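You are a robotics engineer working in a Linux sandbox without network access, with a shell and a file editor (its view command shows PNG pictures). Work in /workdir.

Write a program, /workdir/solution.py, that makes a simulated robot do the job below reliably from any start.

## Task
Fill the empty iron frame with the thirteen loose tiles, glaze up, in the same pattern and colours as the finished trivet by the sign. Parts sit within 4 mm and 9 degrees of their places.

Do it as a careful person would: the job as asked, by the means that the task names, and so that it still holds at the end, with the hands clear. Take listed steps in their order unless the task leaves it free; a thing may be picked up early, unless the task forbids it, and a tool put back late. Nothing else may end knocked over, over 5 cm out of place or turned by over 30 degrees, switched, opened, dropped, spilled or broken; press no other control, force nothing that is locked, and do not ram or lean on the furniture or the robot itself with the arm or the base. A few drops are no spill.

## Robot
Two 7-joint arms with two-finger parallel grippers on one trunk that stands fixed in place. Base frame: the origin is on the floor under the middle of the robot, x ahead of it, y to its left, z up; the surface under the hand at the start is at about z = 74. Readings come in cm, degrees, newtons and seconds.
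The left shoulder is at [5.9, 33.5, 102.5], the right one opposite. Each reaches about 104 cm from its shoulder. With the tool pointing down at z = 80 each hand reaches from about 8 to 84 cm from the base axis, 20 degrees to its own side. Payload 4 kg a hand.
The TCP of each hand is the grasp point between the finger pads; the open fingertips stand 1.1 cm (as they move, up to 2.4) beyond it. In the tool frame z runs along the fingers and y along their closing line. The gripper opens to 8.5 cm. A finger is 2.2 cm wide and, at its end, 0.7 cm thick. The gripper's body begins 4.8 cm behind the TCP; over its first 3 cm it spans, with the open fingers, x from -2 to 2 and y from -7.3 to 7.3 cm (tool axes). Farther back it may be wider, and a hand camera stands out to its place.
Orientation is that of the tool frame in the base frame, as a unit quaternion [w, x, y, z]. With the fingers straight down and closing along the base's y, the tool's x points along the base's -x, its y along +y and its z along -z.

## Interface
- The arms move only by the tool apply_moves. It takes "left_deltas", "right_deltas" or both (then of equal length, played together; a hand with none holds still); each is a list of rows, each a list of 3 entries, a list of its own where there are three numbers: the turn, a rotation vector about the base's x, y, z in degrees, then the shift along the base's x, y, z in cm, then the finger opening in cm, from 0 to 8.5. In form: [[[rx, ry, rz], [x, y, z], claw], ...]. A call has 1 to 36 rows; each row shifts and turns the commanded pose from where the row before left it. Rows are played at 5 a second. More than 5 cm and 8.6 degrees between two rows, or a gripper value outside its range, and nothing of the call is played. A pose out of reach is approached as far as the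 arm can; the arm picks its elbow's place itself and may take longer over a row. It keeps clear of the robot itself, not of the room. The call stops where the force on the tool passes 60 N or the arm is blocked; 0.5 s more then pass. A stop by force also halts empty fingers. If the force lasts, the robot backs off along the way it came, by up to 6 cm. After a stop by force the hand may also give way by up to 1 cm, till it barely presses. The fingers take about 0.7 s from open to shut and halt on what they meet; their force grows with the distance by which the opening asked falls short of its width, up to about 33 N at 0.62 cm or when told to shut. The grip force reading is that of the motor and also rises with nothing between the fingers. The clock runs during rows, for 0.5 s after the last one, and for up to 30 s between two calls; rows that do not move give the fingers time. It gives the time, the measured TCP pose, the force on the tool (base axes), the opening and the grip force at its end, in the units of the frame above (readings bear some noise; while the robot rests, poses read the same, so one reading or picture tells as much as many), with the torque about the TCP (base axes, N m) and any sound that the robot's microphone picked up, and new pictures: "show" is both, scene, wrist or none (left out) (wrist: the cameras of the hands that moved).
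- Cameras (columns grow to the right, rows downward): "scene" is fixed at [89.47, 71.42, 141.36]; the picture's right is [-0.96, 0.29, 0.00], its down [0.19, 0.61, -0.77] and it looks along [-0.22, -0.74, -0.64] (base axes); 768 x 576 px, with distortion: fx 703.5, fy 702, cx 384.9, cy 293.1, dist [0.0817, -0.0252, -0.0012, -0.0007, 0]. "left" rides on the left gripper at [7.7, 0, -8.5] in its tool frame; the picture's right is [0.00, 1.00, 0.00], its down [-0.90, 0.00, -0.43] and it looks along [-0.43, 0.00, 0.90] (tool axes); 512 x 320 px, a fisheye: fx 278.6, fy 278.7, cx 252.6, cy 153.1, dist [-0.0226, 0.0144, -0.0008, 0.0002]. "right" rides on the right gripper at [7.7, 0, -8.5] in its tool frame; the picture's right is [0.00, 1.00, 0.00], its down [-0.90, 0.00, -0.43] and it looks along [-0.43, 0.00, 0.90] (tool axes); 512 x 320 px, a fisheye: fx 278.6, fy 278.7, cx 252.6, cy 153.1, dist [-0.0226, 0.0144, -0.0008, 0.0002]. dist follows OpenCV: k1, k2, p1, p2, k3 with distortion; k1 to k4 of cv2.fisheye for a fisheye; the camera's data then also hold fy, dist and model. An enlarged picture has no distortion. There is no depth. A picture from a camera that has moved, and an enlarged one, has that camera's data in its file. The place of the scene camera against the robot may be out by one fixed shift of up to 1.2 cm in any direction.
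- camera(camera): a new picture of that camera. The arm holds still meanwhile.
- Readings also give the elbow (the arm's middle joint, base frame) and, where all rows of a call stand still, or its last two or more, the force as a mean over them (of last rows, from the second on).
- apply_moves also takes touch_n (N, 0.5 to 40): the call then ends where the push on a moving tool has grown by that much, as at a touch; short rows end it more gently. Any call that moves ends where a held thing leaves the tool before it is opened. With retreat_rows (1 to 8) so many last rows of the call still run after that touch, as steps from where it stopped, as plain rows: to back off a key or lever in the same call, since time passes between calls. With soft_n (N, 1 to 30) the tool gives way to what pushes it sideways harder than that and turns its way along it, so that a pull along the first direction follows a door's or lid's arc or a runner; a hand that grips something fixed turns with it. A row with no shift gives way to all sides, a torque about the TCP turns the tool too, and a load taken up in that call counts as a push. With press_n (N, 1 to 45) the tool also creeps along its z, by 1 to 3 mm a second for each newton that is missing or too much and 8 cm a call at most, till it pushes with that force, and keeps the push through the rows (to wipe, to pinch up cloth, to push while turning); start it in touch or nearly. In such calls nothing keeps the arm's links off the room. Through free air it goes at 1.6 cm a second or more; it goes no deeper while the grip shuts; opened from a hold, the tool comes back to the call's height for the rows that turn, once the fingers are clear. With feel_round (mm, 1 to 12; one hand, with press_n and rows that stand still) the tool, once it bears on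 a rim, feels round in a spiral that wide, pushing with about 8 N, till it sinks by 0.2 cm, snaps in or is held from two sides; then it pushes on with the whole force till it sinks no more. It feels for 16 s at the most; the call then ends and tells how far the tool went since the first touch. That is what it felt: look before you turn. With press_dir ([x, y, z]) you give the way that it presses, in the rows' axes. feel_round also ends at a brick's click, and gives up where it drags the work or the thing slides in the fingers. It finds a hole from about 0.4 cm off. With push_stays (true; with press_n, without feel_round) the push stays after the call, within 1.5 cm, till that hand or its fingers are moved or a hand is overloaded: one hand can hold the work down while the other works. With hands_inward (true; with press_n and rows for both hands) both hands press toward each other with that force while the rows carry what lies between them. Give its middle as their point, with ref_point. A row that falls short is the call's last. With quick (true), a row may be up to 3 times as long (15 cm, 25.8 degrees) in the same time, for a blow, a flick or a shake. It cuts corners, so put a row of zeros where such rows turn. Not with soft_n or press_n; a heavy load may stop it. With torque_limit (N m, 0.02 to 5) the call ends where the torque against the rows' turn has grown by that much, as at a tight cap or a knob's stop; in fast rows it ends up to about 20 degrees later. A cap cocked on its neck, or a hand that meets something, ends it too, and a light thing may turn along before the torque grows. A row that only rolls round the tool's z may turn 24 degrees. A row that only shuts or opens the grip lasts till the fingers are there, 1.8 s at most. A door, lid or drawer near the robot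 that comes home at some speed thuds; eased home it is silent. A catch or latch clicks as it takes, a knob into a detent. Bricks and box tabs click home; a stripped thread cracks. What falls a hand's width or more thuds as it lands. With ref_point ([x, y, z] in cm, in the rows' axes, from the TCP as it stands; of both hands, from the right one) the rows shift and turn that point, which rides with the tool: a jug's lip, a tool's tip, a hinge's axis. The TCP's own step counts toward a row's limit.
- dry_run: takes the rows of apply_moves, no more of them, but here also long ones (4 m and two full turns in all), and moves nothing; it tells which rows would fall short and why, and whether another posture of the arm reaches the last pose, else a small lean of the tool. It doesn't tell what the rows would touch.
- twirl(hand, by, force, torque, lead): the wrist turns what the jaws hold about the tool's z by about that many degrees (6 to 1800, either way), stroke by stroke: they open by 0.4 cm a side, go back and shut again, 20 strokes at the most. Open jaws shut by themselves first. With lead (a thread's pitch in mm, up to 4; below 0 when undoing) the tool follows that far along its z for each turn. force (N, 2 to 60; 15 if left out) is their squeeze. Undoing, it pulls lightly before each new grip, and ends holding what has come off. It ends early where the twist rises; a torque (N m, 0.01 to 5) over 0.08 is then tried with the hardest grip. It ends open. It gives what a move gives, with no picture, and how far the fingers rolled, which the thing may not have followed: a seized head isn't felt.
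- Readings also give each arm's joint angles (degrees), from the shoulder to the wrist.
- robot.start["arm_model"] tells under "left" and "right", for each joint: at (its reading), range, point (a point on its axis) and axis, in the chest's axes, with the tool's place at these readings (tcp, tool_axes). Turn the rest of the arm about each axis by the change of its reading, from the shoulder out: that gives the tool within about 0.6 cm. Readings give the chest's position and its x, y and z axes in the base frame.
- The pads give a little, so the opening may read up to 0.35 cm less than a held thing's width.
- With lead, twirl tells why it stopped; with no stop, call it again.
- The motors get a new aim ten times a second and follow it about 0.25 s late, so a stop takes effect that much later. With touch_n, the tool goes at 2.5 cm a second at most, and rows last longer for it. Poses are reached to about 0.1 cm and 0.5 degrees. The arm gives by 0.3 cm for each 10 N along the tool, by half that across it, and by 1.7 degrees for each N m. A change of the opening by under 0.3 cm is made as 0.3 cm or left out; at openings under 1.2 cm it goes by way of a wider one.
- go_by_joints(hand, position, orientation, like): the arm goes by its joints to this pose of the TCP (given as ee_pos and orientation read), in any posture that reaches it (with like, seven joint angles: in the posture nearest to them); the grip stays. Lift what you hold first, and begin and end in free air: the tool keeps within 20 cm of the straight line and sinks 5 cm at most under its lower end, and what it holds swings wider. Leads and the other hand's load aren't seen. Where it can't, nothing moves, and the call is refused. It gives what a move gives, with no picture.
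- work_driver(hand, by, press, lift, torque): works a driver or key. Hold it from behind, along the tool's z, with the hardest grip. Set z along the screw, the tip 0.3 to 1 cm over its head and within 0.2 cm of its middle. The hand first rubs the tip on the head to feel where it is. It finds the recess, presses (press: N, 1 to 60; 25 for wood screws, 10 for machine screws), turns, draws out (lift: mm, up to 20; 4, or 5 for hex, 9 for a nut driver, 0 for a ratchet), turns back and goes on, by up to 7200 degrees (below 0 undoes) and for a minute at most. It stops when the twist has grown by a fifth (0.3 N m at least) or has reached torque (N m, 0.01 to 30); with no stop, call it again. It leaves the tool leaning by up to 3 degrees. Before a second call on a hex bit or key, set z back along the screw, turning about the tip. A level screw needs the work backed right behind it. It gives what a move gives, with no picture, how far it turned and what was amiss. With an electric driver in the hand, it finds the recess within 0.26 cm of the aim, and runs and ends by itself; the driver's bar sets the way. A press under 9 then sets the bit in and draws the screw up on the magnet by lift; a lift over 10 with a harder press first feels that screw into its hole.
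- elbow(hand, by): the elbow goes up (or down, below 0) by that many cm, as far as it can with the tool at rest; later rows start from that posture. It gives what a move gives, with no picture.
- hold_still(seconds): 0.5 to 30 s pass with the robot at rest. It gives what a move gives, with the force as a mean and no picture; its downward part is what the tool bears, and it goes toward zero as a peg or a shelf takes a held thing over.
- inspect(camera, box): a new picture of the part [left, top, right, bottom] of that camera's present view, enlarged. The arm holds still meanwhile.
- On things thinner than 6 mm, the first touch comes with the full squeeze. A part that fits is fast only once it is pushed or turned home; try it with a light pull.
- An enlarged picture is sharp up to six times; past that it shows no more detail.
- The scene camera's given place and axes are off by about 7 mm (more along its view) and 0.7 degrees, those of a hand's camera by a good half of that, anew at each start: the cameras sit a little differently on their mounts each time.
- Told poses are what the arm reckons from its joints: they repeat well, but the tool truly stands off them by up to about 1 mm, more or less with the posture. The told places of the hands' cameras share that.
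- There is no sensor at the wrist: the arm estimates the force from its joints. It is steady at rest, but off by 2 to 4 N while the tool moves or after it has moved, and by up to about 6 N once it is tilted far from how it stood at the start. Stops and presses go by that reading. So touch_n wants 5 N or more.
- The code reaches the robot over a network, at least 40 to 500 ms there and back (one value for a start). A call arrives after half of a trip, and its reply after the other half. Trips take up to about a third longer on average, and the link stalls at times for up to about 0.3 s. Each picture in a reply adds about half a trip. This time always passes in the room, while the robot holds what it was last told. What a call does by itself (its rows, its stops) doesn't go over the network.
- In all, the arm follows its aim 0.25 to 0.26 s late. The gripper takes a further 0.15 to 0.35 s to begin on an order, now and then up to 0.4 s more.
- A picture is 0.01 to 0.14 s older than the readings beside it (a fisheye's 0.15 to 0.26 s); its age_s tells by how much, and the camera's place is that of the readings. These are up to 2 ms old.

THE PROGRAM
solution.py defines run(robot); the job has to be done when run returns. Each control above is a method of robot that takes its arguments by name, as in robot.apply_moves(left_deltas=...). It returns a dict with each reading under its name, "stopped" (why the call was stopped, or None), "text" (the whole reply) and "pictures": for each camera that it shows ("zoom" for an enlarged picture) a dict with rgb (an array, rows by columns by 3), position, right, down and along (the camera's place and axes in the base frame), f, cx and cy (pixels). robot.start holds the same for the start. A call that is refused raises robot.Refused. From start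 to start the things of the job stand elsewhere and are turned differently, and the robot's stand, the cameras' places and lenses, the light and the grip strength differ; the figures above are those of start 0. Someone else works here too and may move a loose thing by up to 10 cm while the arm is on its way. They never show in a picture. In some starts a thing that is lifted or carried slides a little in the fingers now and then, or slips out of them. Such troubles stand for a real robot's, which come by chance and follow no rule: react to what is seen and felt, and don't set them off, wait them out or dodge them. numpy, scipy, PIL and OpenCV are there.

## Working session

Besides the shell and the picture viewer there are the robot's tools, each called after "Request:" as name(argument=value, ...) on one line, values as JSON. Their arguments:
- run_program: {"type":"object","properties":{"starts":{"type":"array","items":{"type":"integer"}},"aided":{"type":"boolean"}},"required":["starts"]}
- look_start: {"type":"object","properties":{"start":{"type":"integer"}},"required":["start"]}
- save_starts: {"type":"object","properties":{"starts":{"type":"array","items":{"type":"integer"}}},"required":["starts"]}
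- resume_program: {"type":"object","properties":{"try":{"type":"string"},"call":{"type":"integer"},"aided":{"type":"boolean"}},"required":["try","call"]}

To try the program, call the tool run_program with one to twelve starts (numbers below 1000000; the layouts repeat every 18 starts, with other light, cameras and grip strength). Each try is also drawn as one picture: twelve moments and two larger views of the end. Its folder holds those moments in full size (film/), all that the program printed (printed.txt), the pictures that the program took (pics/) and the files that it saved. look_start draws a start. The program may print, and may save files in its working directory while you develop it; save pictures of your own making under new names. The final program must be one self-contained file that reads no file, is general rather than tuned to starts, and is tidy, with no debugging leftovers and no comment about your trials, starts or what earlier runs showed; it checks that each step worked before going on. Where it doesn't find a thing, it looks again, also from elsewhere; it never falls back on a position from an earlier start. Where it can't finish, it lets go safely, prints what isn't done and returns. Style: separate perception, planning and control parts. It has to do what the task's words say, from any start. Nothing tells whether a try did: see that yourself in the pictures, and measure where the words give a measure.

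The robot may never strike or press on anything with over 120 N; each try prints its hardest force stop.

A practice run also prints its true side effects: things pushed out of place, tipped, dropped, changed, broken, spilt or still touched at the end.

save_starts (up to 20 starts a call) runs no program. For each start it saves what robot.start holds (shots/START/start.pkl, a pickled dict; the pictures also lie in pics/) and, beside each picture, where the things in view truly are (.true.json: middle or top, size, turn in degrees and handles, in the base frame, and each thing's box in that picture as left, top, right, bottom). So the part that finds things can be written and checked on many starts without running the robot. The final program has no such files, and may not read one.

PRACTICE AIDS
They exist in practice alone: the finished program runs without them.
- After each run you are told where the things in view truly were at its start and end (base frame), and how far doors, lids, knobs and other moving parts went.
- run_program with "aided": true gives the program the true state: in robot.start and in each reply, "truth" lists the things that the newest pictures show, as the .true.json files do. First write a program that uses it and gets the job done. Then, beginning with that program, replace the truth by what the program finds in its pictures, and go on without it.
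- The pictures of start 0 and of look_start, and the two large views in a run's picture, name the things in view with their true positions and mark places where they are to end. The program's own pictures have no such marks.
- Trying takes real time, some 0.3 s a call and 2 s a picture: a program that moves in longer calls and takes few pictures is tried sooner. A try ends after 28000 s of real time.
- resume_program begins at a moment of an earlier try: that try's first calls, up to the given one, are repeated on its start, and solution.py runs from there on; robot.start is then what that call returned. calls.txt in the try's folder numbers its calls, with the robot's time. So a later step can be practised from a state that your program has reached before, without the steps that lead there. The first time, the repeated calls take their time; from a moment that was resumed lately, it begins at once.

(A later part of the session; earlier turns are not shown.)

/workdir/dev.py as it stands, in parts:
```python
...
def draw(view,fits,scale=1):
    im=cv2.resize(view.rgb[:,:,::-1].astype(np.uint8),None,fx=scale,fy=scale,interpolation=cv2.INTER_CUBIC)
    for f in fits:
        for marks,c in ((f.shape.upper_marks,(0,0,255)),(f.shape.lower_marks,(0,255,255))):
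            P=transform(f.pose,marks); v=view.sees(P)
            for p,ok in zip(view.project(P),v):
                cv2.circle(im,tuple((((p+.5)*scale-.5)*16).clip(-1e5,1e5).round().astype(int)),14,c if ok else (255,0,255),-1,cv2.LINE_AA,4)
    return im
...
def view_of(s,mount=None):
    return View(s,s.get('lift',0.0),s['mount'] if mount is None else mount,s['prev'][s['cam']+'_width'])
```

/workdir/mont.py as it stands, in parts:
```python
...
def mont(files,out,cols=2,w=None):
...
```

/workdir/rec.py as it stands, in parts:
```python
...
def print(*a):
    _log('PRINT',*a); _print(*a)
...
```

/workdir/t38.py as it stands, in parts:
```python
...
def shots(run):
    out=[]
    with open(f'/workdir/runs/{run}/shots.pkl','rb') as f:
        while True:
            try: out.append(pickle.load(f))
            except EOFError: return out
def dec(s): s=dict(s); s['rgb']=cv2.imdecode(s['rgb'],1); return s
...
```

Request:
run_program(starts=[100,101,102,103,104,105,106,107,108,109,110,111], aided=true)

```text
start 100: the program ran to its end; ended at 534 s after 310 calls; force stops 0; side effects: none; picture: runs/012_start100/film.png
truly, at the start (base frame, cm): empty iron frame middle [64.9, 6.3, 75.1], turned -89.0 degrees; star tile middle [78.2, -13.4, 74.8], turned 24.0 degrees; green petal tile middle [53.8, 19.1, 74.8], turned 20.0 degrees; green petal tile middle [66.6, -22.9, 74.8], turned 27.0 degrees; green petal tile middle [78.0, 29.9, 74.8], turned 178.0 degrees; green petal tile middle [49.5, -5.5, 74.8], turned 149.0 degrees; blue petal tile middle [63.5, -9.8, 74.8], turned 90.0 degrees; blue petal tile middle [71.0, 28.8, 74.8], turned -63.0 degrees; blue petal tile middle [51.4, -14.4, 74.8], turned 79.0 degrees; blue petal tile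 middle [67.1, 19.8, 74.8], turned 52.0 degrees; corner tile middle [54.8, 28.7, 74.8], turned 121.0 degrees; corner tile middle [56.8, -29.7, 74.8], turned -168.0 degrees; corner tile middle [81.5, 15.5, 74.8], turned 0.0 degrees; corner tile middle [93.9, -11.7, 74.8], turned 153.0 degrees
truly, at the end (base frame, cm): empty iron frame middle [64.9, 6.3, 75.1], turned -89.0 degrees; star tile middle [64.9, 6.3, 76.2], turned 0.0 degrees; green petal tile middle [69.6, 6.2, 76.2], turned 2.0 degrees; green petal tile middle [64.9, 1.8, 76.2], turned -90.0 degrees; green petal tile middle [65.0, 10.9, 76.2], turned 92.0 degrees; green petal tile middle [60.4, 6.2, 76.2], turned -180.0 degrees; blue petal tile middle [61.7, 3.0, 76.2], turned -135.0 degrees; blue petal tile middle [68.4, 3.0, 76.2], turned -44.0 degrees; blue petal tile middle [61.8, 9.4, 76.2], turned 135.0 degrees; blue petal tile middle [68.2, 9.5, 76.2], turned 47.0 degrees; corner tile middle [61.3, 9.7, 76.2], turned 92.0 degrees; corner tile middle [61.5, 2.7, 76.2], turned -179.0 degrees; corner tile middle [68.4, 9.9, 76.2], turned 1.0 degrees; corner tile middle [68.6, 2.8, 76.2], turned -90.0 degrees
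Setback: the right arm was stopped: stopped in row 6 (right hand): the held thing left the tool; the commanded pose is now the measured one.
Done.

start 101: the program ran to its end; ended at 600 s after 297 calls; force stops 0; side effects: none; picture: runs/012_start101/film.png
truly, at the start (base frame, cm): empty iron frame middle [63.3, 4.0, 75.1], turned -81.0 degrees; star tile middle [79.3, -13.7, 74.8], turned 10.0 degrees; green petal tile middle [55.0, 17.5, 74.8], turned 29.0 degrees; green petal tile middle [71.6, -18.3, 74.8], turned -12.0 degrees; green petal tile middle [76.1, 27.5, 74.8], turned -153.0 degrees; green petal tile middle [59.2, -10.9, 74.8], turned 127.0 degrees; blue petal tile middle [69.4, -10.4, 74.8], turned 50.0 degrees; blue petal tile middle [66.5, 32.2, 74.8], turned -34.0 degrees; blue petal tile middle [46.8, -5.6, 74.8], turned 75.0 degrees; blue petal tile middle [64.1, 19.4, 74.8], turned 73.0 degrees; corner tile middle [56.9, 33.9, 74.8], turned 64.0 degrees; corner tile middle [58.7, -26.1, 74.8], turned -177.0 degrees; corner tile middle [78.1, 16.9, 74.8], turned 23.0 degrees; corner tile middle [94.5, -15.1, 74.8], turned 120.0 degrees
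truly, at the end (base frame, cm): empty iron frame middle [63.3, 4.0, 75.1], turned -81.0 degrees; star tile middle [63.2, 4.0, 76.2], turned 9.0 degrees; green petal tile middle [67.6, 4.7, 76.2], turned 11.0 degrees; green petal tile middle [62.4, 8.5, 76.2], turned 101.0 degrees; green petal tile middle [58.6, 3.2, 76.2], turned -170.0 degrees; green petal tile middle [63.9, -0.7, 76.2], turned -81.0 degrees; blue petal tile middle [67.0, 1.2, 76.2], turned -33.0 degrees; blue petal tile middle [60.6, 0.2, 76.2], turned -126.0 degrees; blue petal tile middle [59.5, 6.6, 76.2], turned 144.0 degrees; blue petal tile middle [66.0, 7.7, 76.2], turned 54.0 degrees; corner tile middle [59.2, 7.0, 76.2], turned 100.0 degrees; corner tile middle [60.3, -0.1, 76.2], turned -171.0 degrees; corner tile middle [66.1, 8.0, 76.2], turned 9.0 degrees; corner tile middle [67.4, 0.9, 76.2], turned -81.0 degrees
Setback: the blue petal slipped out of the fingers.
Done.

start 102: the program ran to its end; ended at 504 s after 290 calls; force stops 0; side effects: none; picture: runs/012_start102/film.png
truly, at the start (base frame, cm): empty iron frame middle [64.7, 5.2, 75.1], turned -88.0 degrees; star tile middle [83.1, -2.5, 74.8], turned 39.0 degrees; green petal tile middle [51.3, 11.9, 74.8], turned 14.0 degrees; green petal tile middle [68.4, -20.9, 74.8], turned 44.0 degrees; green petal tile middle [77.3, 26.7, 74.8], turned 147.0 degrees; green petal tile middle [51.9, -7.1, 74.8], turned 81.0 degrees; blue petal tile middle [63.2, -9.0, 74.8], turned 87.0 degrees; blue petal tile middle [60.9, 25.6, 74.8], turned -68.0 degrees; blue petal tile middle [52.0, -15.8, 74.8], turned 76.0 degrees; blue petal tile middle [63.8, 18.2, 74.8], turned 71.0 degrees; corner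 tile middle [54.6, 37.6, 74.8], turned 76.0 degrees; corner tile middle [65.5, -30.7, 74.8], turned -164.0 degrees; corner tile middle [80.8, 16.1, 74.8], turned 51.0 degrees; corner tile middle [78.7, -22.8, 74.8], turned 103.0 degrees
truly, at the end (base frame, cm): empty iron frame middle [64.7, 5.2, 75.1], turned -88.0 degrees; star tile middle [64.7, 5.2, 76.2], turned 47.0 degrees; green petal tile middle [69.2, 5.3, 76.2], turned 5.0 degrees; green petal tile middle [64.7, 0.7, 76.2], turned -89.0 degrees; green petal tile middle [64.3, 9.8, 76.2], turned 92.0 degrees; green petal tile middle [60.1, 5.1, 76.2], turned -178.0 degrees; blue petal tile middle [61.5, 1.9, 76.2], turned -134.0 degrees; blue petal tile middle [68.0, 2.1, 76.2], turned -43.0 degrees; blue petal tile middle [61.3, 8.3, 76.2], turned 138.0 degrees; blue petal tile middle [67.8, 8.5, 76.2], turned 48.0 degrees; corner tile middle [68.1, 8.8, 76.2], turned 2.0 degrees; corner tile middle [61.2, 1.6, 76.2], turned -178.0 degrees; corner tile middle [68.3, 1.8, 76.2], turned -87.0 degrees; corner tile middle [61.0, 8.7, 76.2], turned 92.0 degrees
Done.

start 103: the program ran to its end; ended at 501 s after 294 calls; force stops 0; side effects: none; picture: runs/012_start103/film.png
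truly, at the start (base frame, cm): empty iron frame middle [65.3, 5.9, 75.1], turned -88.0 degrees; star tile middle [80.3, -10.0, 74.8], turned 54.0 degrees; green petal tile middle [57.4, 22.9, 74.8], turned 11.0 degrees; green petal tile middle [72.9, -21.6, 74.8], turned 34.0 degrees; green petal tile middle [75.6, 20.7, 74.8], turned 174.0 degrees; green petal tile middle [58.1, -6.9, 74.8], turned 132.0 degrees; blue petal tile middle [65.5, -10.5, 74.8], turned 89.0 degrees; blue petal tile middle [70.0, 27.6, 74.8], turned -26.0 degrees; blue petal tile middle [45.9, -12.7, 74.8], turned 87.0 degrees; blue petal tile middle [67.4, 18.7, 74.8], turned 86.0 degrees; corner tile middle [58.2, 39.3, 74.8], turned 87.0 degrees; corner tile middle [62.2, -28.3, 74.8], turned 169.0 degrees; corner tile middle [81.6, 8.6, 74.8], turned 2.0 degrees; corner tile middle [82.5, -22.0, 74.8], turned 118.0 degrees
truly, at the end (base frame, cm): empty iron frame middle [65.3, 5.9, 75.1], turned -88.0 degrees; star tile middle [65.3, 5.9, 76.2], turned 46.0 degrees; green petal tile middle [69.8, 6.1, 76.2], turned 1.0 degrees; green petal tile middle [65.4, 1.2, 76.2], turned -89.0 degrees; green petal tile middle [60.8, 5.8, 76.2], turned -178.0 degrees; green petal tile middle [65.2, 10.4, 76.2], turned 92.0 degrees; blue petal tile middle [62.1, 2.5, 76.2], turned -136.0 degrees; blue petal tile middle [68.6, 2.7, 76.2], turned -43.0 degrees; blue petal tile middle [62.1, 9.0, 76.2], turned 136.0 degrees; blue petal tile middle [68.3, 9.2, 76.2], turned 47.0 degrees; corner tile middle [61.6, 9.3, 76.2], turned 91.0 degrees; corner tile middle [68.9, 2.4, 76.2], turned -89.0 degrees; corner tile middle [68.6, 9.5, 76.2], turned 2.0 degrees; corner tile middle [61.8,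 2.2, 76.2], turned -178.0 degrees
Setback: the right arm was stopped: stopped in row 5 (right hand): the held thing left the tool; the commanded pose is now the measured one.
Done.

start 104: the program ran to its end; ended at 593 s after 314 calls; force stops 0; side effects: none; picture: runs/012_start104/film.png
truly, at the start (base frame, cm): empty iron frame middle [67.6, 3.6, 75.1], turned -87.0 degrees; star tile middle [79.5, -11.5, 74.8], turned 16.0 degrees; green petal tile middle [49.9, 6.1, 74.8], turned 21.0 degrees; green petal tile middle [70.7, -20.0, 74.8], turned 2.0 degrees; green petal tile middle [78.1, 23.6, 74.8], turned 167.0 degrees; green petal tile middle [53.9, -11.0, 74.8], turned 88.0 degrees; blue petal tile middle [66.1, -12.5, 74.8], turned 105.0 degrees; blue petal tile middle [57.1, 26.6, 74.8], turned -35.0 degrees; blue petal tile middle [55.8, -19.6, 74.8], turned 117.0 degrees; blue petal tile middle [65.3, 16.3, 74.8], turned 56.0 degrees; corner tile middle [61.5, 37.4, 74.8], turned 73.0 degrees; corner tile middle [66.7, -28.8, 74.8], turned -148.0 degrees; corner tile middle [81.3, 14.9, 74.8], turned 39.0 degrees; corner tile middle [88.9, -20.4, 74.8], turned 128.0 degrees
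truly, at the end (base frame, cm): empty iron frame middle [67.6, 3.6, 75.1], turned -87.0 degrees; star tile middle [67.6, 3.6, 76.2], turned 3.0 degrees; green petal tile middle [72.2, 3.9, 76.2], turned 3.0 degrees; green petal tile middle [67.9, -1.1, 76.2], turned -90.0 degrees; green petal tile middle [63.0, 3.2, 76.2], turned -179.0 degrees; green petal tile middle [67.5, 8.3, 76.2], turned 93.0 degrees; blue petal tile middle [70.7, 6.9, 76.2], turned 48.0 degrees; blue petal tile middle [70.9, 0.5, 76.2], turned -46.0 degrees; blue petal tile middle [64.5, 0.1, 76.2], turned -132.0 degrees; blue petal tile middle [64.3, 6.6, 76.2], turned 137.0 degrees; corner tile middle [63.9, 7.0, 76.2], turned 93.0 degrees; corner tile middle [64.2, -0.1, 76.2], turned -177.0 degrees; corner tile middle [71.0, 7.3, 76.2], turned 2.0 degrees; corner tile middle [71.3, 0.1, 76.2], turned -88.0 degrees
Setback: the blue petal did not go down into its place.
Done.

start 105: the program ran to its end; ended at 497 s after 280 calls; force stops 0; side effects: none; picture: runs/012_start105/film.png
truly, at the start (base frame, cm): empty iron frame middle [68.4, 4.7, 75.1], turned -89.0 degrees; star tile middle [80.8, 3.0, 74.8], turned 15.0 degrees; green petal tile middle [48.0, 11.7, 74.8], turned 41.0 degrees; green petal tile middle [69.0, -17.6, 74.8], turned 57.0 degrees; green petal tile middle [77.8, 26.1, 74.8], turned 172.0 degrees; green petal tile middle [56.5, 2.2, 74.8], turned 106.0 degrees; blue petal tile middle [56.2, -9.2, 74.8], turned 82.0 degrees; blue petal tile middle [69.7, 29.9, 74.8], turned -35.0 degrees; blue petal tile middle [63.3, -10.1, 74.8], turned 108.0 degrees; blue petal tile middle [61.4, 22.0, 74.8], turned 88.0 degrees; corner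 tile middle [57.9, 34.8, 74.8], turned 60.0 degrees; corner tile middle [68.5, -28.3, 74.8], turned -164.0 degrees; corner tile middle [77.5, 18.0, 74.8], turned -2.0 degrees; corner tile middle [89.0, -13.3, 74.8], turned 90.0 degrees
truly, at the end (base frame, cm): empty iron frame middle [68.4, 4.7, 75.1], turned -89.0 degrees; star tile middle [68.5, 4.7, 76.2], turned 0.0 degrees; green petal tile middle [68.5, 0.1, 76.2], turned -90.0 degrees; green petal tile middle [72.9, 4.7, 76.2], turned 3.0 degrees; green petal tile middle [63.8, 4.7, 76.2], turned -178.0 degrees; green petal tile middle [68.4, 9.2, 76.2], turned 87.0 degrees; blue petal tile middle [65.1, 7.9, 76.2], turned 135.0 degrees; blue petal tile middle [71.6, 1.5, 76.2], turned -44.0 degrees; blue petal tile middle [65.2, 1.4, 76.2], turned -134.0 degrees; blue petal tile middle [71.7, 8.0, 76.2], turned 45.0 degrees; corner tile middle [64.8, 8.2, 76.2], turned 90.0 degrees; corner tile middle [64.9, 1.2, 76.2], turned -180.0 degrees; corner tile middle [72.0, 8.2, 76.2], turned 1.0 degrees; corner tile middle [72.0, 1.2, 76.2], turned -89.0 degrees
Done.

start 106: the program ran to its end; ended at 612 s after 320 calls; force stops 0; side effects: none; picture: runs/012_start106/film.png
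truly, at the start (base frame, cm): empty iron frame middle [67.3, 3.8, 75.1], turned -86.0 degrees; star tile middle [76.8, -9.8, 74.8], turned 37.0 degrees; green petal tile middle [58.4, 18.6, 74.8], turned 16.0 degrees; green petal tile middle [75.4, -17.7, 74.8], turned 29.0 degrees; green petal tile middle [78.4, 25.6, 74.8], turned 147.0 degrees; green petal tile middle [50.1, 3.9, 74.8], turned 103.0 degrees; blue petal tile middle [64.3, -11.6, 74.8], turned 72.0 degrees; blue petal tile middle [60.6, 31.0, 74.8], turned -61.0 degrees; blue petal tile middle [56.0, -18.7, 74.8], turned 100.0 degrees; blue petal tile middle [67.2, 23.2, 74.8], turned 59.0 degrees; corner tile middle [78.0, 37.9, 74.8], turned 71.0 degrees; corner tile middle [66.9, -28.8, 74.8], turned 169.0 degrees; corner tile middle [82.6, 10.9, 74.8], turned 50.0 degrees; corner tile middle [88.7, -20.8, 74.8], turned 141.0 degrees
truly, at the end (base frame, cm): empty iron frame middle [67.3, 3.8, 75.1], turned -86.0 degrees; star tile middle [67.3, 3.8, 76.2], turned 49.0 degrees; green petal tile middle [67.7, -0.8, 76.2], turned -86.0 degrees; green petal tile middle [72.0, 4.2, 76.2], turned 4.0 degrees; green petal tile middle [67.0, 8.3, 76.2], turned 94.0 degrees; green petal tile middle [62.9, 3.6, 76.2], turned -176.0 degrees; blue petal tile middle [63.7, 6.8, 76.2], turned 139.0 degrees; blue petal tile middle [70.7, 0.8, 76.2], turned -41.0 degrees; blue petal tile middle [64.4, 0.4, 76.2], turned -128.0 degrees; blue petal tile middle [70.4, 7.3, 76.2], turned 49.0 degrees; corner tile middle [70.6, 7.6, 76.2], turned 4.0 degrees; corner tile middle [64.1, 0.0, 76.2], turned -177.0 degrees; corner tile middle [63.5, 7.0, 76.2], turned 95.0 degrees; corner tile middle [71.1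, 0.5, 76.2], turned -86.0 degrees
Setback: the left arm was stopped: stopped in row 5 (left hand): the held thing left the tool; the commanded pose is now the measured one.
Done.

start 107: the program ran to its end; ended at 557 s after 268 calls; force stops 0; side effects: none; picture: runs/012_start107/film.png
truly, at the start (base frame, cm): empty iron frame middle [63.3, 5.5, 75.1], turned -89.0 degrees; star tile middle [76.3, -4.9, 74.8], turned 31.0 degrees; green petal tile middle [59.9, 19.4, 74.8], turned 19.0 degrees; green petal tile middle [74.8, -17.5, 74.8], turned 16.0 degrees; green petal tile middle [76.6, 30.1, 74.8], turned -175.0 degrees; green petal tile middle [51.1, -7.4, 74.8], turned 129.0 degrees; blue petal tile middle [60.7, -10.7, 74.8], turned 77.0 degrees; blue petal tile middle [77.7, 23.3, 74.8], turned -68.0 degrees; blue petal tile middle [53.3, -15.0, 74.8], turned 65.0 degrees; blue petal tile middle [69.8, 21.8, 74.8], turned 71.0 degrees; corner tile middle [55.9, 36.7, 74.8], turned 90.0 degrees; corner tile middle [69.7, -28.6, 74.8], turned -146.0 degrees; corner tile middle [77.9, 6.6, 74.8], turned -3.0 degrees; corner tile middle [83.8, -21.7, 74.8], turned 153.0 degrees
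truly, at the end (base frame, cm): empty iron frame middle [63.3, 5.5, 75.1], turned -89.0 degrees; star tile middle [63.3, 5.5, 76.2], turned 45.0 degrees; green petal tile middle [63.3, 1.0, 76.2], turned -90.0 degrees; green petal tile middle [67.9, 5.6, 76.2], turned 2.0 degrees; green petal tile middle [58.6, 5.5, 76.2], turned -178.0 degrees; green petal tile middle [63.2, 10.1, 76.2], turned 91.0 degrees; blue petal tile middle [60.2, 2.3, 76.2], turned -134.0 degrees; blue petal tile middle [66.7, 2.4, 76.2], turned -46.0 degrees; blue petal tile middle [60.1, 8.7, 76.2], turned 134.0 degrees; blue petal tile middle [66.6, 8.8, 76.2], turned 47.0 degrees; corner tile middle [59.7, 9.0, 76.2], turned 91.0 degrees; corner tile middle [59.9, 2.0, 76.2], turned -178.0 degrees; corner tile middle [66.8, 9.0, 76.2], turned 2.0 degrees; corner tile middle [67.0, 2.1, 76.2], turned -88.0 degrees
Done.

start 108: the program ran to its end; ended at 622 s after 293 calls; force stops 0; side effects: none; picture: runs/012_start108/film.png
truly, at the start (base frame, cm): empty iron frame middle [68.0, 5.0, 75.1], turned -90.0 degrees; star tile middle [79.1, -8.4, 74.8], turned 47.0 degrees; green petal tile middle [58.4, 21.1, 74.8], turned 13.0 degrees; green petal tile middle [70.1, -18.9, 74.8], turned 39.0 degrees; green petal tile middle [81.1, 24.0, 74.8], turned -173.0 degrees; green petal tile middle [50.4, -6.9, 74.8], turned 116.0 degrees; blue petal tile middle [67.4, -10.0, 74.8], turned 97.0 degrees; blue petal tile middle [69.4, 31.8, 74.8], turned -33.0 degrees; blue petal tile middle [59.1, -18.1, 74.8], turned 103.0 degrees; blue petal tile middle [66.9, 19.5, 74.8], turned 57.0 degrees; corner tile middle [58.9, 34.1, 74.8], turned 71.0 degrees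; corner tile middle [65.3, -30.9, 74.8], turned -148.0 degrees; corner tile middle [84.7, 14.8, 74.8], turned 20.0 degrees; corner tile middle [79.9, -26.5, 74.8], turned 101.0 degrees
truly, at the end (base frame, cm): empty iron frame middle [68.0, 5.0, 75.1], turned -90.0 degrees; star tile middle [68.0, 5.1, 76.2], turned 44.0 degrees; green petal tile middle [72.5, 5.0, 76.2], turned 0.0 degrees; green petal tile middle [67.9, 0.5, 76.2], turned -90.0 degrees; green petal tile middle [63.4, 5.0, 76.2], turned -180.0 degrees; green petal tile middle [67.9, 9.7, 76.2], turned 90.0 degrees; blue petal tile middle [64.8, 8.3, 76.2], turned 132.0 degrees; blue petal tile middle [71.3, 1.8, 76.2], turned -46.0 degrees; blue petal tile middle [64.7, 1.8, 76.2], turned -135.0 degrees; blue petal tile middle [71.3, 8.2, 76.2], turned 46.0 degrees; corner tile middle [64.4, 8.6, 76.2], turned 90.0 degrees; corner tile middle [71.5, 1.5, 76.2], turned -90.0 degrees; corner tile middle [71.5, 8.5, 76.2], turned 0.0 degrees; corner tile middle [64.4, 1.6, 76.2], turned -180.0 degrees
Setback: the green petal does not sit well in the fingers.
Done.

start 109: the program ran to its end; ended at 489 s after 281 calls; force stops 0; side effects: none; picture: runs/012_start109/film.png
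truly, at the start (base frame, cm): empty iron frame middle [64.3, 5.0, 75.1], turned -77.0 degrees; star tile middle [87.0, -3.0, 74.8], turned 78.0 degrees; green petal tile middle [59.6, 22.1, 74.8], turned 24.0 degrees; green petal tile middle [69.6, -21.9, 74.8], turned -9.0 degrees; green petal tile middle [76.0, 30.3, 74.8], turned -148.0 degrees; green petal tile middle [61.9, -11.5, 74.8], turned 86.0 degrees; blue petal tile middle [68.6, -10.6, 74.8], turned 52.0 degrees; blue petal tile middle [67.0, 32.6, 74.8], turned -61.0 degrees; blue petal tile middle [53.2, -15.4, 74.8], turned 95.0 degrees; blue petal tile middle [69.1, 21.9, 74.8], turned 76.0 degrees; corner tile middle [57.1, 34.7, 74.8], turned 117.0 degrees; corner tile middle [56.5, -28.5, 74.8], turned 175.0 degrees; corner tile middle [79.1, 11.6, 74.8], turned 2.0 degrees; corner tile middle [83.6, -19.5, 74.8], turned 103.0 degrees
truly, at the end (base frame, cm): empty iron frame middle [64.3, 5.0, 75.1], turned -77.0 degrees; star tile middle [64.2, 5.0, 76.2], turned 102.0 degrees; green petal tile middle [68.8, 6.1, 76.2], turned 12.0 degrees; green petal tile middle [65.3, 0.5, 76.2], turned -79.0 degrees; green petal tile middle [63.2, 9.4, 76.2], turned 102.0 degrees; green petal tile middle [59.8, 3.9, 76.2], turned -169.0 degrees; blue petal tile middle [60.4, 7.4, 76.2], turned 148.0 degrees; blue petal tile middle [68.2, 2.5, 76.2], turned -31.0 degrees; blue petal tile middle [61.8, 1.0, 76.2], turned -125.0 degrees; blue petal tile middle [66.7, 8.8, 76.2], turned 57.0 degrees; corner tile middle [66.9, 9.3, 76.2], turned 12.0 degrees; corner tile middle [61.6, 0.7, 76.2], turned -167.0 degrees; corner tile middle [68.5, 2.3, 76.2], turned -77.0 degrees; corner tile middle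 [60.0, 7.6, 76.2], turned 102.0 degrees
Done.

start 110: the program ran to its end; ended at 495 s after 266 calls; force stops 0; side effects: none; picture: runs/012_start110/film.png
truly, at the start (base frame, cm): empty iron frame middle [67.1, 3.7, 75.1], turned -94.0 degrees; star tile middle [77.3, -11.2, 74.8], turned 48.0 degrees; green petal tile middle [53.1, 16.2, 74.8], turned 6.0 degrees; green petal tile middle [67.6, -18.1, 74.8], turned 43.0 degrees; green petal tile middle [78.5, 23.9, 74.8], turned 159.0 degrees; green petal tile middle [53.9, -8.6, 74.8], turned 132.0 degrees; blue petal tile middle [64.5, -9.9, 74.8], turned 69.0 degrees; blue petal tile middle [63.5, 29.3, 74.8], turned -44.0 degrees; blue petal tile middle [50.2, -17.2, 74.8], turned 122.0 degrees; blue petal tile middle [68.9, 21.0, 74.8], turned 23.0 degrees; corner tile middle [62.1, 38.8, 74.8], turned 76.0 degrees; corner tile middle [69.5, -31.6, 74.8], turned -154.0 degrees; corner tile middle [80.1, 15.2, 74.8], turned 12.0 degrees; corner tile middle [77.4, -20.5, 74.8], turned 97.0 degrees
truly, at the end (base frame, cm): empty iron frame middle [67.1, 3.7, 75.1], turned -94.0 degrees; star tile middle [67.2, 3.7, 76.2], turned 41.0 degrees; green petal tile middle [71.8, 3.4, 76.2], turned -3.0 degrees; green petal tile middle [67.0, -0.8, 76.2], turned -93.0 degrees; green petal tile middle [67.5, 8.2, 76.2], turned 87.0 degrees; green petal tile middle [62.4, 4.1, 76.2], turned 176.0 degrees; blue petal tile middle [64.2, 7.2, 76.2], turned 132.0 degrees; blue petal tile middle [70.2, 0.3, 76.2], turned -48.0 degrees; blue petal tile middle [63.8, 0.8, 76.2], turned -138.0 degrees; blue petal tile middle [70.5, 6.8, 76.2], turned 42.0 degrees; corner tile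 middle [63.7, 7.5, 76.2], turned 86.0 degrees; corner tile middle [70.5, -0.1, 76.2], turned -93.0 degrees; corner tile middle [70.8, 7.0, 76.2], turned -4.0 degrees; corner tile middle [63.4, 0.5, 76.2], turned 177.0 degrees
Done.

start 111: the program ran to its end; ended at 545 s after 291 calls; force stops 0; side effects: none; picture: runs/012_start111/film.png
truly, at the start (base frame, cm): empty iron frame middle [65.2, 3.6, 75.1], turned -92.0 degrees; star tile middle [81.6, 2.5, 74.8], turned 18.0 degrees; green petal tile middle [58.3, 23.1, 74.8], turned 7.0 degrees; green petal tile middle [67.7, -19.4, 74.8], turned 15.0 degrees; green petal tile middle [77.0, 25.7, 74.8], turned 172.0 degrees; green petal tile middle [50.3, -1.1, 74.8], turned 89.0 degrees; blue petal tile middle [67.4, -11.3, 74.8], turned 90.0 degrees; blue petal tile middle [71.1, 33.2, 74.8], turned -63.0 degrees; blue petal tile middle [51.9, -15.0, 74.8], turned 75.0 degrees; blue petal tile middle [66.6, 16.9, 74.8], turned 54.0 degrees; corner tile middle [57.7, 33.2, 74.8], turned 60.0 degrees; corner tile middle [57.2, -27.5, 74.8], turned -178.0 degrees; corner tile middle [85.0, 15.4, 74.8], turned 49.0 degrees; corner tile middle [77.8, -18.7, 74.8], turned 87.0 degrees
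truly, at the end (base frame, cm): empty iron frame middle [65.2, 3.6, 75.1], turned -92.0 degrees; star tile middle [65.1, 3.7, 76.2], turned -1.0 degrees; green petal tile middle [69.7, 3.2, 76.2], turned -3.0 degrees; green petal tile middle [64.9, -0.8, 76.2], turned -94.0 degrees; green petal tile middle [60.7, 3.8, 76.2], turned 177.0 degrees; green petal tile middle [65.4, 8.3, 76.2], turned 88.0 degrees; blue petal tile middle [61.8, 0.6, 76.2], turned -137.0 degrees; blue petal tile middle [68.3, 0.1, 76.2], turned -48.0 degrees; blue petal tile middle [62.2, 7.1, 76.2], turned 132.0 degrees; blue petal tile middle [68.7, 6.7, 76.2], turned 43.0 degrees; corner tile middle [69.0, 7.0, 76.2], turned -2.0 degrees; corner tile middle [61.6, 0.2, 76.2], turned 177.0 degrees; corner tile middle [68.5, -0.2, 76.2], turned -93.0 degrees; corner tile middle [61.8, 7.4, 76.2], turned 88.0 degrees
Done.
```

```bash
cd /workdir; ls runs/012_start104 runs/012_start104/film | head -40; cat t18.py; for s in 104 108; do echo == $s; n=$(grep -n "PRINT Setback" runs/012_start$s/log.txt | cut -d: -f1); sed -n "$((n-14)),$((n+14))p" runs/012_start$s/log.txt | cut -c1-260; done
```

```text
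runs/012_start104:
calls.txt
film
film.png
log.txt
pics
printed.txt
shots.pkl
solution.py

runs/012_start104/film:
00_0s.png
01_25s.png
02_57s.png
03_80s.png
04_131s.png
05_169s.png
06_212s.png
07_268s.png
08_333s.png
09_393s.png
10_488s.png
11_593s.png
import re,sys,numpy as np
for run in sys.argv[1:]:
    L=open(f'runs/{run}/log.txt').read().split('\n'); out=[]
    for n,l in enumerate(L):
        if re.search(r'picture \d+ place',l) and 'locate_tile' in L[n+1]:
            m=re.search(r'locate_tile (\w+) \w+ \((\S+) (\S+) (\S+) yaw (\S+) tilt (\S+)\) from \((\S+) (\S+) (\S+) yaw (\S+)',L[n+1])
            if not m: out.append('None'); continue
            a=list(map(float,m.groups()[1:]))
            out.append('%s %.2f %+.0f'%(m.group(1)[0],np.hypot(a[0]-a[5],a[1]-a[6]),(a[3]-a[8]+180)%360-180))
    print(run,' | '.join(out))
== 104
  [179] t=362.0 travel<pick l [65.6, 15.8, 81.0] err [0.01, 0.01, -0.04] [-0.0, -0.2, 0.1] J[-19, 18, 63, 76] w=8.52 F=[-0.1, -1.7, 0.2] 
  [180] picture 55 pick f=935
    locate_tile blue petal (65.34 16.17 75.60 yaw 56.1 tilt 0.0) from (65.43 16.15 75.60 yaw 54.9 tilt 0.0) 1.00/1.00 1.00/1.00 1.00/1.00 1.00/1.00
  [181] t=364.1 travel<pick l [65.4, 15.8, 79.5] err [-0.08, -0.06, -0.01] [0.2, 0.1, -0.1] J[-18, 18, 62, 75] w=5.13 F=[0.7, 0.2, 1.4] 
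  [182] t=366.2 feel_to<pick l [65.5, 15.8, 77.3] err [0.07, -0.01, 0.02] [-0.0, -0.2, -0.1] J[-18, 18, 59, 74] w=5.13 F=[0.7, -0.5, 0.6] 
  [183] t=368.3 set_claw<pick l [65.5, 15.8, 77.3]  J[-18, 18, 59, 74] w=3.63 F=[0.5, -0.5, 0.5] 
  [184] t=370.2 travel<carry l [65.5, 15.8, 81.1] err [-0.03, 0.03, 0.02] [0.0, 0.0, 0.0] J[-19, 18, 63, 75] w=3.63 F=[0.5, 0.2, 0.4] 
  [185] t=373.5 travel<carry l [64.9, 6.6, 81.0] err [0.07, 0.05, -0.04] [-0.1, 0.1, -0.2] J[0, 0, 66, -4] w=3.63 F=[-0.5, -0.2, 0.9] 
  [186] picture 56 place f=247
  [187] picture 57 see_grip f=804
    locate_tile blue petal (64.51 6.52 79.37 yaw 137.3 tilt 0.0) from (64.50 6.54 79.37 yaw 137.2 tilt 0.2) 0.93/1.00 0.93/1.00 0.52/0.96 0.93/1.00 0.93/1.00
  [188] t=376.0 feel_to<place l [64.8, 6.6, 80.5] err [-0.02, 0.01, -0.01] [0.0, 0.0, 0.3] J[0, 0, 66, -4] w=3.63 F=[0.8, -1.3, 2.0] 
  [189] t=377.5 feel_to<place l [64.8, 6.6, 80.3] err [0.04, -0.04, 0.32] [-0.3, -0.2, 0.2] J[0, 0, 65, -4] w=3.63 F=[0.3, -1.4, 4.9] 
  [190] t=378.9 feel_to<lower_to l [64.9, 6.5, 80.2] err [0.1, -0.11, 0.87] [0.0, -0.5, -0.3] J[0, 0, 65, -4] w=3.63 F=[0.0, 0.1, 1.4] stopped in row 4 (left hand): the force on the tool changed by as much as was asked; the commanded pose now li
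PRINT Setback: the blue petal did not go down into its place.
  [191] t=380.6 travel<carry l [64.8, 6.6, 81.7] err [-0.13, 0.09, 0.01] [0.2, 0.5, 0.0] J[0, 0, 67, -4] w=3.63 F=[0.5, -1.2, 1.1] 
  [192] t=382.5 travel<carry l [66.4, 18.2, 81.1] err [0.07, 0.03, 0.03] [0.1, 0.1, 0.0] J[1, -1, 63, 1] w=3.63 F=[-0.7, -1.2, -0.2] 
  [193] picture 58 see_grip f=804
    locate_tile blue petal (66.07 17.98 79.45 yaw 142.2 tilt 0.0) from (66.07 18.03 79.45 yaw 143.1 tilt 0.2) 1.00/1.00 1.00/1.00 0.68/1.00 0.96/1.00 0.93/1.00
  [194] t=387.5 feel_to<lower_to l [66.4, 18.2, 77.3] err [0.03, -0.02, 0.09] [-0.0, -0.1, 0.0] J[1, -1, 58, 0] w=3.63 F=[-0.6, 0.3, 3.4] 
  [195] t=389.5 set_claw<let_go l [66.4, 18.2, 77.2]  J[1, -1, 58, 0] w=4.32 F=[-1.0, -0.7, 2.1] 
  [196] t=391.2 travel<withdraw l [66.4, 18.2, 80.2] err [0.05, -0.03, -0.01] [0.0, 0.0, 0.0] J[1, -1, 61, 0] w=4.32 F=[1.7, 0.1, 1.0] 
  [197] t=393.3 travel<rise l [66.4, 18.1, 87.2] err [-0.01, -0.01, 0.03] [0.0, 0.1, -0.0] J[1, -1, 70, 0] w=4.32 F=[-0.5, -1.4, 2.1] 
SURVEY
  [198] t=395.3 travel<look_down l [62.8, 5.9, 86.4] err [-0.07, 0.05, 0.01] [-0.2, -0.1, 0.1] J[-2, 2, 23, -1] w=8.52 F=[0.8, 0.0, 1.0] 
  [199] picture 59 look_down<measure_frame f=360
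    locate_frame (67.73 3.51 76.30 yaw 2.4 tilt 0.0) from (67.72 3.49 76.30 yaw 2.5 tilt 0.0) 1.00/1.00 1.00/1.00 1.00/1.00 1.00/1.00
TRUTH odd []
  [200] t=399.8 travel<look_at_table l [72.7, 20.0, 100.0] err [0.06, 0.01, -0.06] [-0.0, -0.2, 0.1] J[9, 0, 50, -12] w=8.52 F=[0.5, -0.5, 1.7] 
== 108
  [228] t=472.0 travel<look_down l [62.9, 7.3, 86.4] err [-0.06, 0.03, 0.02] [-0.1, -0.1, -0.1] J[18, -29, 25, 25] w=8.48 F=[-0.7, -0.1, 0.3] 
  [229] picture 69 look_down<measure_frame f=382
    locate_frame (67.84 5.00 76.30 yaw -0.4 tilt 0.0) from (67.83 5.00 76.30 yaw -0.4 tilt 0.0) 1.00/1.00 1.00/1.00 1.00/1.00 1.00/1.00
  [230] t=476.1 travel<pick l [81.1, 23.8, 81.2] err [0.01, 0.05, -0.07] [0.1, 0.0, -0.1] J[20, -26, 58, 25] w=8.48 F=[-0.6, -1.2, -0.1] 
  [231] picture 70 pick f=1043
    locate_tile green petal (81.06 23.99 75.60 yaw -173.7 tilt 0.0) from (81.19 23.93 75.60 yaw -176.9 tilt 0.0) 1.00/1.00 1.00/1.00 1.00/1.00 1.00/1.00
  [232] t=479.2 travel<pick l [81.0, 23.8, 79.6] err [0.04, -0.06, 0.02] [-0.0, -0.0, -0.1] J[22, -28, 56, 23] w=5.08 F=[-0.1, -0.9, 1.5] 
  [233] t=481.6 feel_to<pick l [80.9, 23.8, 77.2] err [-0.07, -0.01, -0.01] [-0.0, -0.0, -0.1] J[21, -28, 53, 24] w=5.08 F=[0.8, -0.7, 1.1] 
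  [234] t=483.8 set_claw<pick l [80.9, 23.8, 77.3]  J[21, -28, 53, 24] w=3.63 F=[0.8, -0.5, 0.9] 
  [235] t=485.9 travel<carry l [80.9, 23.9, 81.0] err [0.02, 0.09, -0.07] [0.0, 0.0, 0.0] J[22, -27, 57, 23] w=3.63 F=[1.5, -0.5, -0.9] 
  [236] t=489.1 travel<carry l [63.2, 4.9, 81.0] err [-0.05, 0.02, -0.01] [0.1, -0.1, 0.4] J[22, -26, 37, 15] w=3.63 F=[0.0, 0.8, 1.3] 
  [237] picture 71 place f=311
  [238] picture 72 see_grip f=905
    locate_tile green petal (63.95 4.89 79.88 yaw 174.4 tilt 47.8) from (63.34 5.05 79.39 yaw -180.0 tilt 0.1) 0.82/1.00 0.82/1.00 0.39/1.00 0.82/1.00 0.84/0.89 0.72/0.89 0.82/1.00 0.82/1.00 0.71/0.86 0.59/0.96 0.75/0.86 0.72/0.89 0.57/1.00 0.82/1.00
PRINT Setback: the green petal does not sit well in the fingers.
  [239] t=497.3 travel<carry l [63.3, 4.9, 82.6] err [0.06, -0.02, 0.01] [0.0, 0.0, 0.0] J[23, -25, 39, 14] w=3.63 F=[-0.2, -0.8, -0.3] 
  [240] t=500.0 travel<carry l [69.9, 23.8, 81.1] err [-0.08, 0.02, 0.04] [0.1, 0.2, -0.2] J[23, -28, 39, 21] w=3.63 F=[-0.6, -0.2, 0.2] 
  [241] picture 73 see_grip f=905
    locate_tile green petal (70.58 24.02 80.00 yaw -171.9 tilt 47.9) from (69.92 24.02 79.44 yaw -166.2 tilt 0.2) 0.82/1.00 0.82/1.00 0.82/1.00 0.88/0.89 0.82/1.00 0.82/1.00 0.86/1.00 0.73/0.93 0.82/1.00 0.81/0.96 0.82/1.00 0.82/1.00 0.82/1.00
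  [242] t=509.3 feel_to<lower_to l [70.0, 23.8, 77.3] err [0.01, -0.0, 0.05] [-0.0, 0.1, -0.2] J[21, -30, 34, 23] w=3.63 F=[0.5, 0.7, 2.2] 
  [243] t=511.0 set_claw<let_go l [69.9, 23.8, 77.2]  J[21, -30, 34, 22] w=4.33 F=[0.4, 0.7, 1.2] 
  [244] t=513.0 travel<withdraw l [69.9, 23.9, 80.2] err [0.0, 0.05, -0.01] [0.0, 0.0, 0.0] J[22, -28, 38, 21] w=4.33 F=[-0.1, 0.4, 0.2] 
  [245] t=515.5 travel<rise l [70.0, 23.8, 87.4] err [0.04, -0.04, 0.01] [0.0, -0.0, 0.0] J[26, -26, 47, 19] w=4.33 F=[0.2, -0.8, -1.0] 
SURVEY
  [246] t=517.8 travel<look_down l [62.9, 7.3, 86.4] err [-0.02, 0.03, 0.02] [0.0, -0.2, -0.0] J[18, -28, 25, 25] w=8.53 F=[0.5, -0.8, 0.3] 
  [247] picture 74 look_down<measure_frame f=384
    locate_frame (67.84 5.00 76.30 yaw -0.4 tilt 0.0) from (67.84 5.00 76.30 yaw -0.4 tilt 0.0) 1.00/1.00 1.00/1.00 1.00/1.00 1.00/1.00
TRUTH odd []
  [248] t=522.9 travel<look_at_table l [72.6, 20.0, 100.0] err [-0.03, 0.03, -0.01] [-0.4, -0.1, 0.0] J[35, -23, 52, 3] w=8.53 F=[-0.7, -0.8, -0.1] 
```

View /workdir/runs/012_start104/film.png

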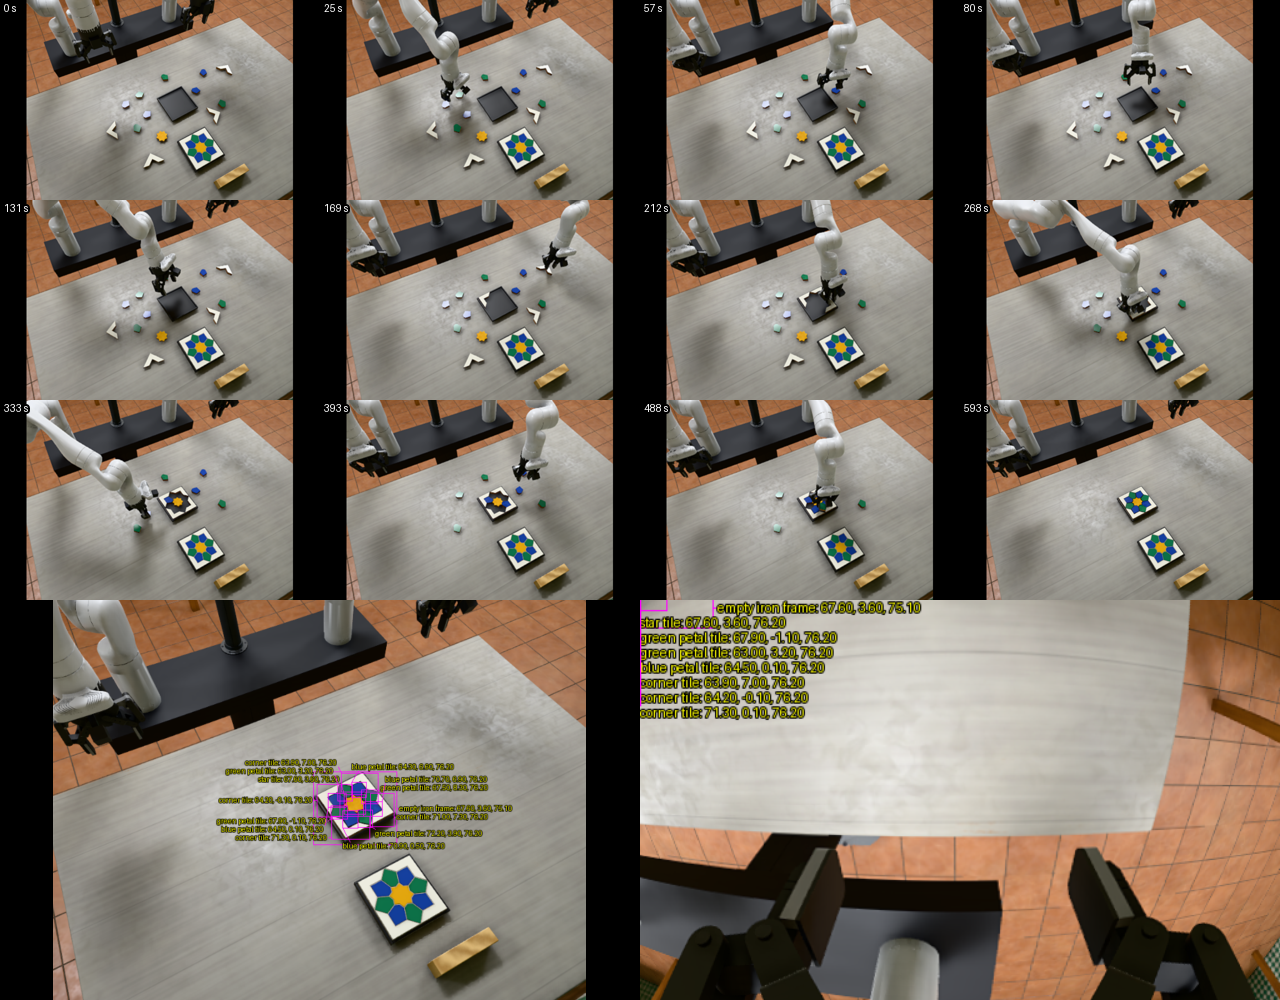

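```bash
cd /workdir && cat > t49.py <<'EOF'
from t38 import *
ims=[]
a=sys.argv[1:]
for run,ks in zip(a[::2],a[1::2]):
    S=shots(run)
    for k in map(int,ks.split(',')):
        s=S[k]; v=view_of(dec(s)); ims.append(cv2.resize(draw(v,[],1),(440,440)))
        print(run,k,[(t['name'],t['centre'],t['yaw'],t['tilt']) for t in s['truth'] or [] if 'tile' in t['name'] and (t['tilt']>1 or t['centre'][2]>76.4)])
mont(ims,'tmp/m.png',3)
EOF
python3 t49.py 012_start108 72,73 012_start104 56,57,59; python3 t18.py $(ls runs | grep 012_)
```

```text
012_start108 72 [('green petal tile', [63.5, 5.0, 78.5], -180.0, 0)]
012_start108 73 [('green petal tile', [70.0, 24.0, 78.6], -166.0, 0)]
012_start104 56 [('blue petal tile', [64.4, 6.6, 78.5], 137.0, 0)]
012_start104 57 [('blue petal tile', [64.4, 6.7, 78.5], 137.0, 0)]
012_start104 59 []
012_start100 w 0.07 +1 | w 0.04 +0 | w 0.05 +0 | w 0.05 -0 | y 0.10 -0 | b 0.06 +2 | b 0.20 -0 | b 0.13 +1 | b 0.21 -0 | g 0.15 -1 | g 0.15 +1 | g 0.16 +1 | g 0.10 -0
012_start101 w 0.08 -0 | w 0.10 -0 | w 0.10 +0 | w 0.09 -0 | y 0.02 +0 | b 0.07 +0 | b 0.12 -1 | b 0.02 +0 | g 0.14 +2 | g 0.14 +0 | g 0.12 -0 | g 0.10 +2
012_start102 w 0.14 +0 | w 0.04 +0 | w 0.09 +0 | w 0.14 +1 | y 0.05 +0 | b 0.09 -1 | b 0.13 +1 | b 0.08 +1 | b 0.15 +0 | g 0.08 -0 | g 0.09 +3 | g 0.29 +0 | g 0.16 -1
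012_start103 w 0.04 -0 | w 0.07 +0 | w 0.02 -0 | w 0.14 +0 | y 0.08 +0 | b 0.16 -3 | b 0.13 -1 | b 0.05 +0 | b 0.14 -0 | g 0.01 +0 | g 0.09 -0 | g 0.08 +0 | g 0.11 -1
012_start104 w 0.04 +0 | w 0.05 -0 | w 0.07 +1 | w 0.09 -0 | y 0.03 -0 | b 0.17 +0 | b 0.01 +1 | b 0.01 -1 | b 0.06 -3 | g 0.09 +0 | g 0.11 +0 | g 0.22 -2 | g 0.18 -2
012_start105 w 0.11 +0 | w 0.03 -0 | w 0.06 +0 | w 0.02 -0 | y 0.07 -0 | b 0.03 -1 | b 0.11 +0 | b 0.23 +0 | b 0.04 +1 | g 0.14 +2 | g 0.09 -3 | g 0.10 +1 | g 0.09 -0
012_start106 w 0.06 +0 | w 0.01 +0 | w 0.09 -0 | w 0.09 -1 | y 0.15 +0 | b 0.14 +6 | b 0.25 +1 | b 0.08 -1 | b 0.24 +0 | g 0.13 -0 | g 0.07 +0 | g 0.06 +0 | g 0.13 -0
012_start107 w 0.06 -0 | w 0.07 +0 | w 0.04 +0 | w 0.09 +0 | y 0.09 -0 | b 0.06 -1 | b 0.19 -3 | b 0.12 +1 | b 0.11 -3 | g 0.04 -1 | g 0.11 -1 | g 0.16 +1 | g 0.08 +0
012_start108 w 0.07 -1 | w 0.10 +0 | w 0.08 -0 | w 0.10 -0 | y 0.07 -0 | b 0.13 -0 | b 0.04 +1 | b 0.16 -1 | b 0.04 -3 | g 0.22 -0 | g 0.04 +0 | g 0.11 +0 | g 0.06 +0
012_start109 w 0.12 +0 | w 0.09 -1 | w 0.09 -0 | w 0.04 +0 | y 0.07 -0 | b 0.18 -3 | b 0.18 -1 | b 0.10 -1 | b 0.07 -2 | g 0.14 -0 | g 0.06 -1 | g 0.14 -2 | g 0.11 -1
012_start110 w 0.12 +0 | w 0.03 -1 | w 0.04 -0 | w 0.19 +0 | y 0.10 -0 | b 0.12 +1 | b 0.19 -1 | b 0.04 +1 | b 0.04 +0 | g 0.16 +0 | g 0.09 +1 | g 0.11 +1 | g 0.09 +1
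012_start111 w 0.04 +0 | w 0.08 +0 | w 0.05 +0 | w 0.06 +0 | y 0.02 +0 | b 0.09 -0 | b 0.19 +0 | b 0.17 -0 | b 0.10 +0 | g 0.06 -1 | g 0.06 +0 | g 0.17 -1 | g 0.10 -0
```

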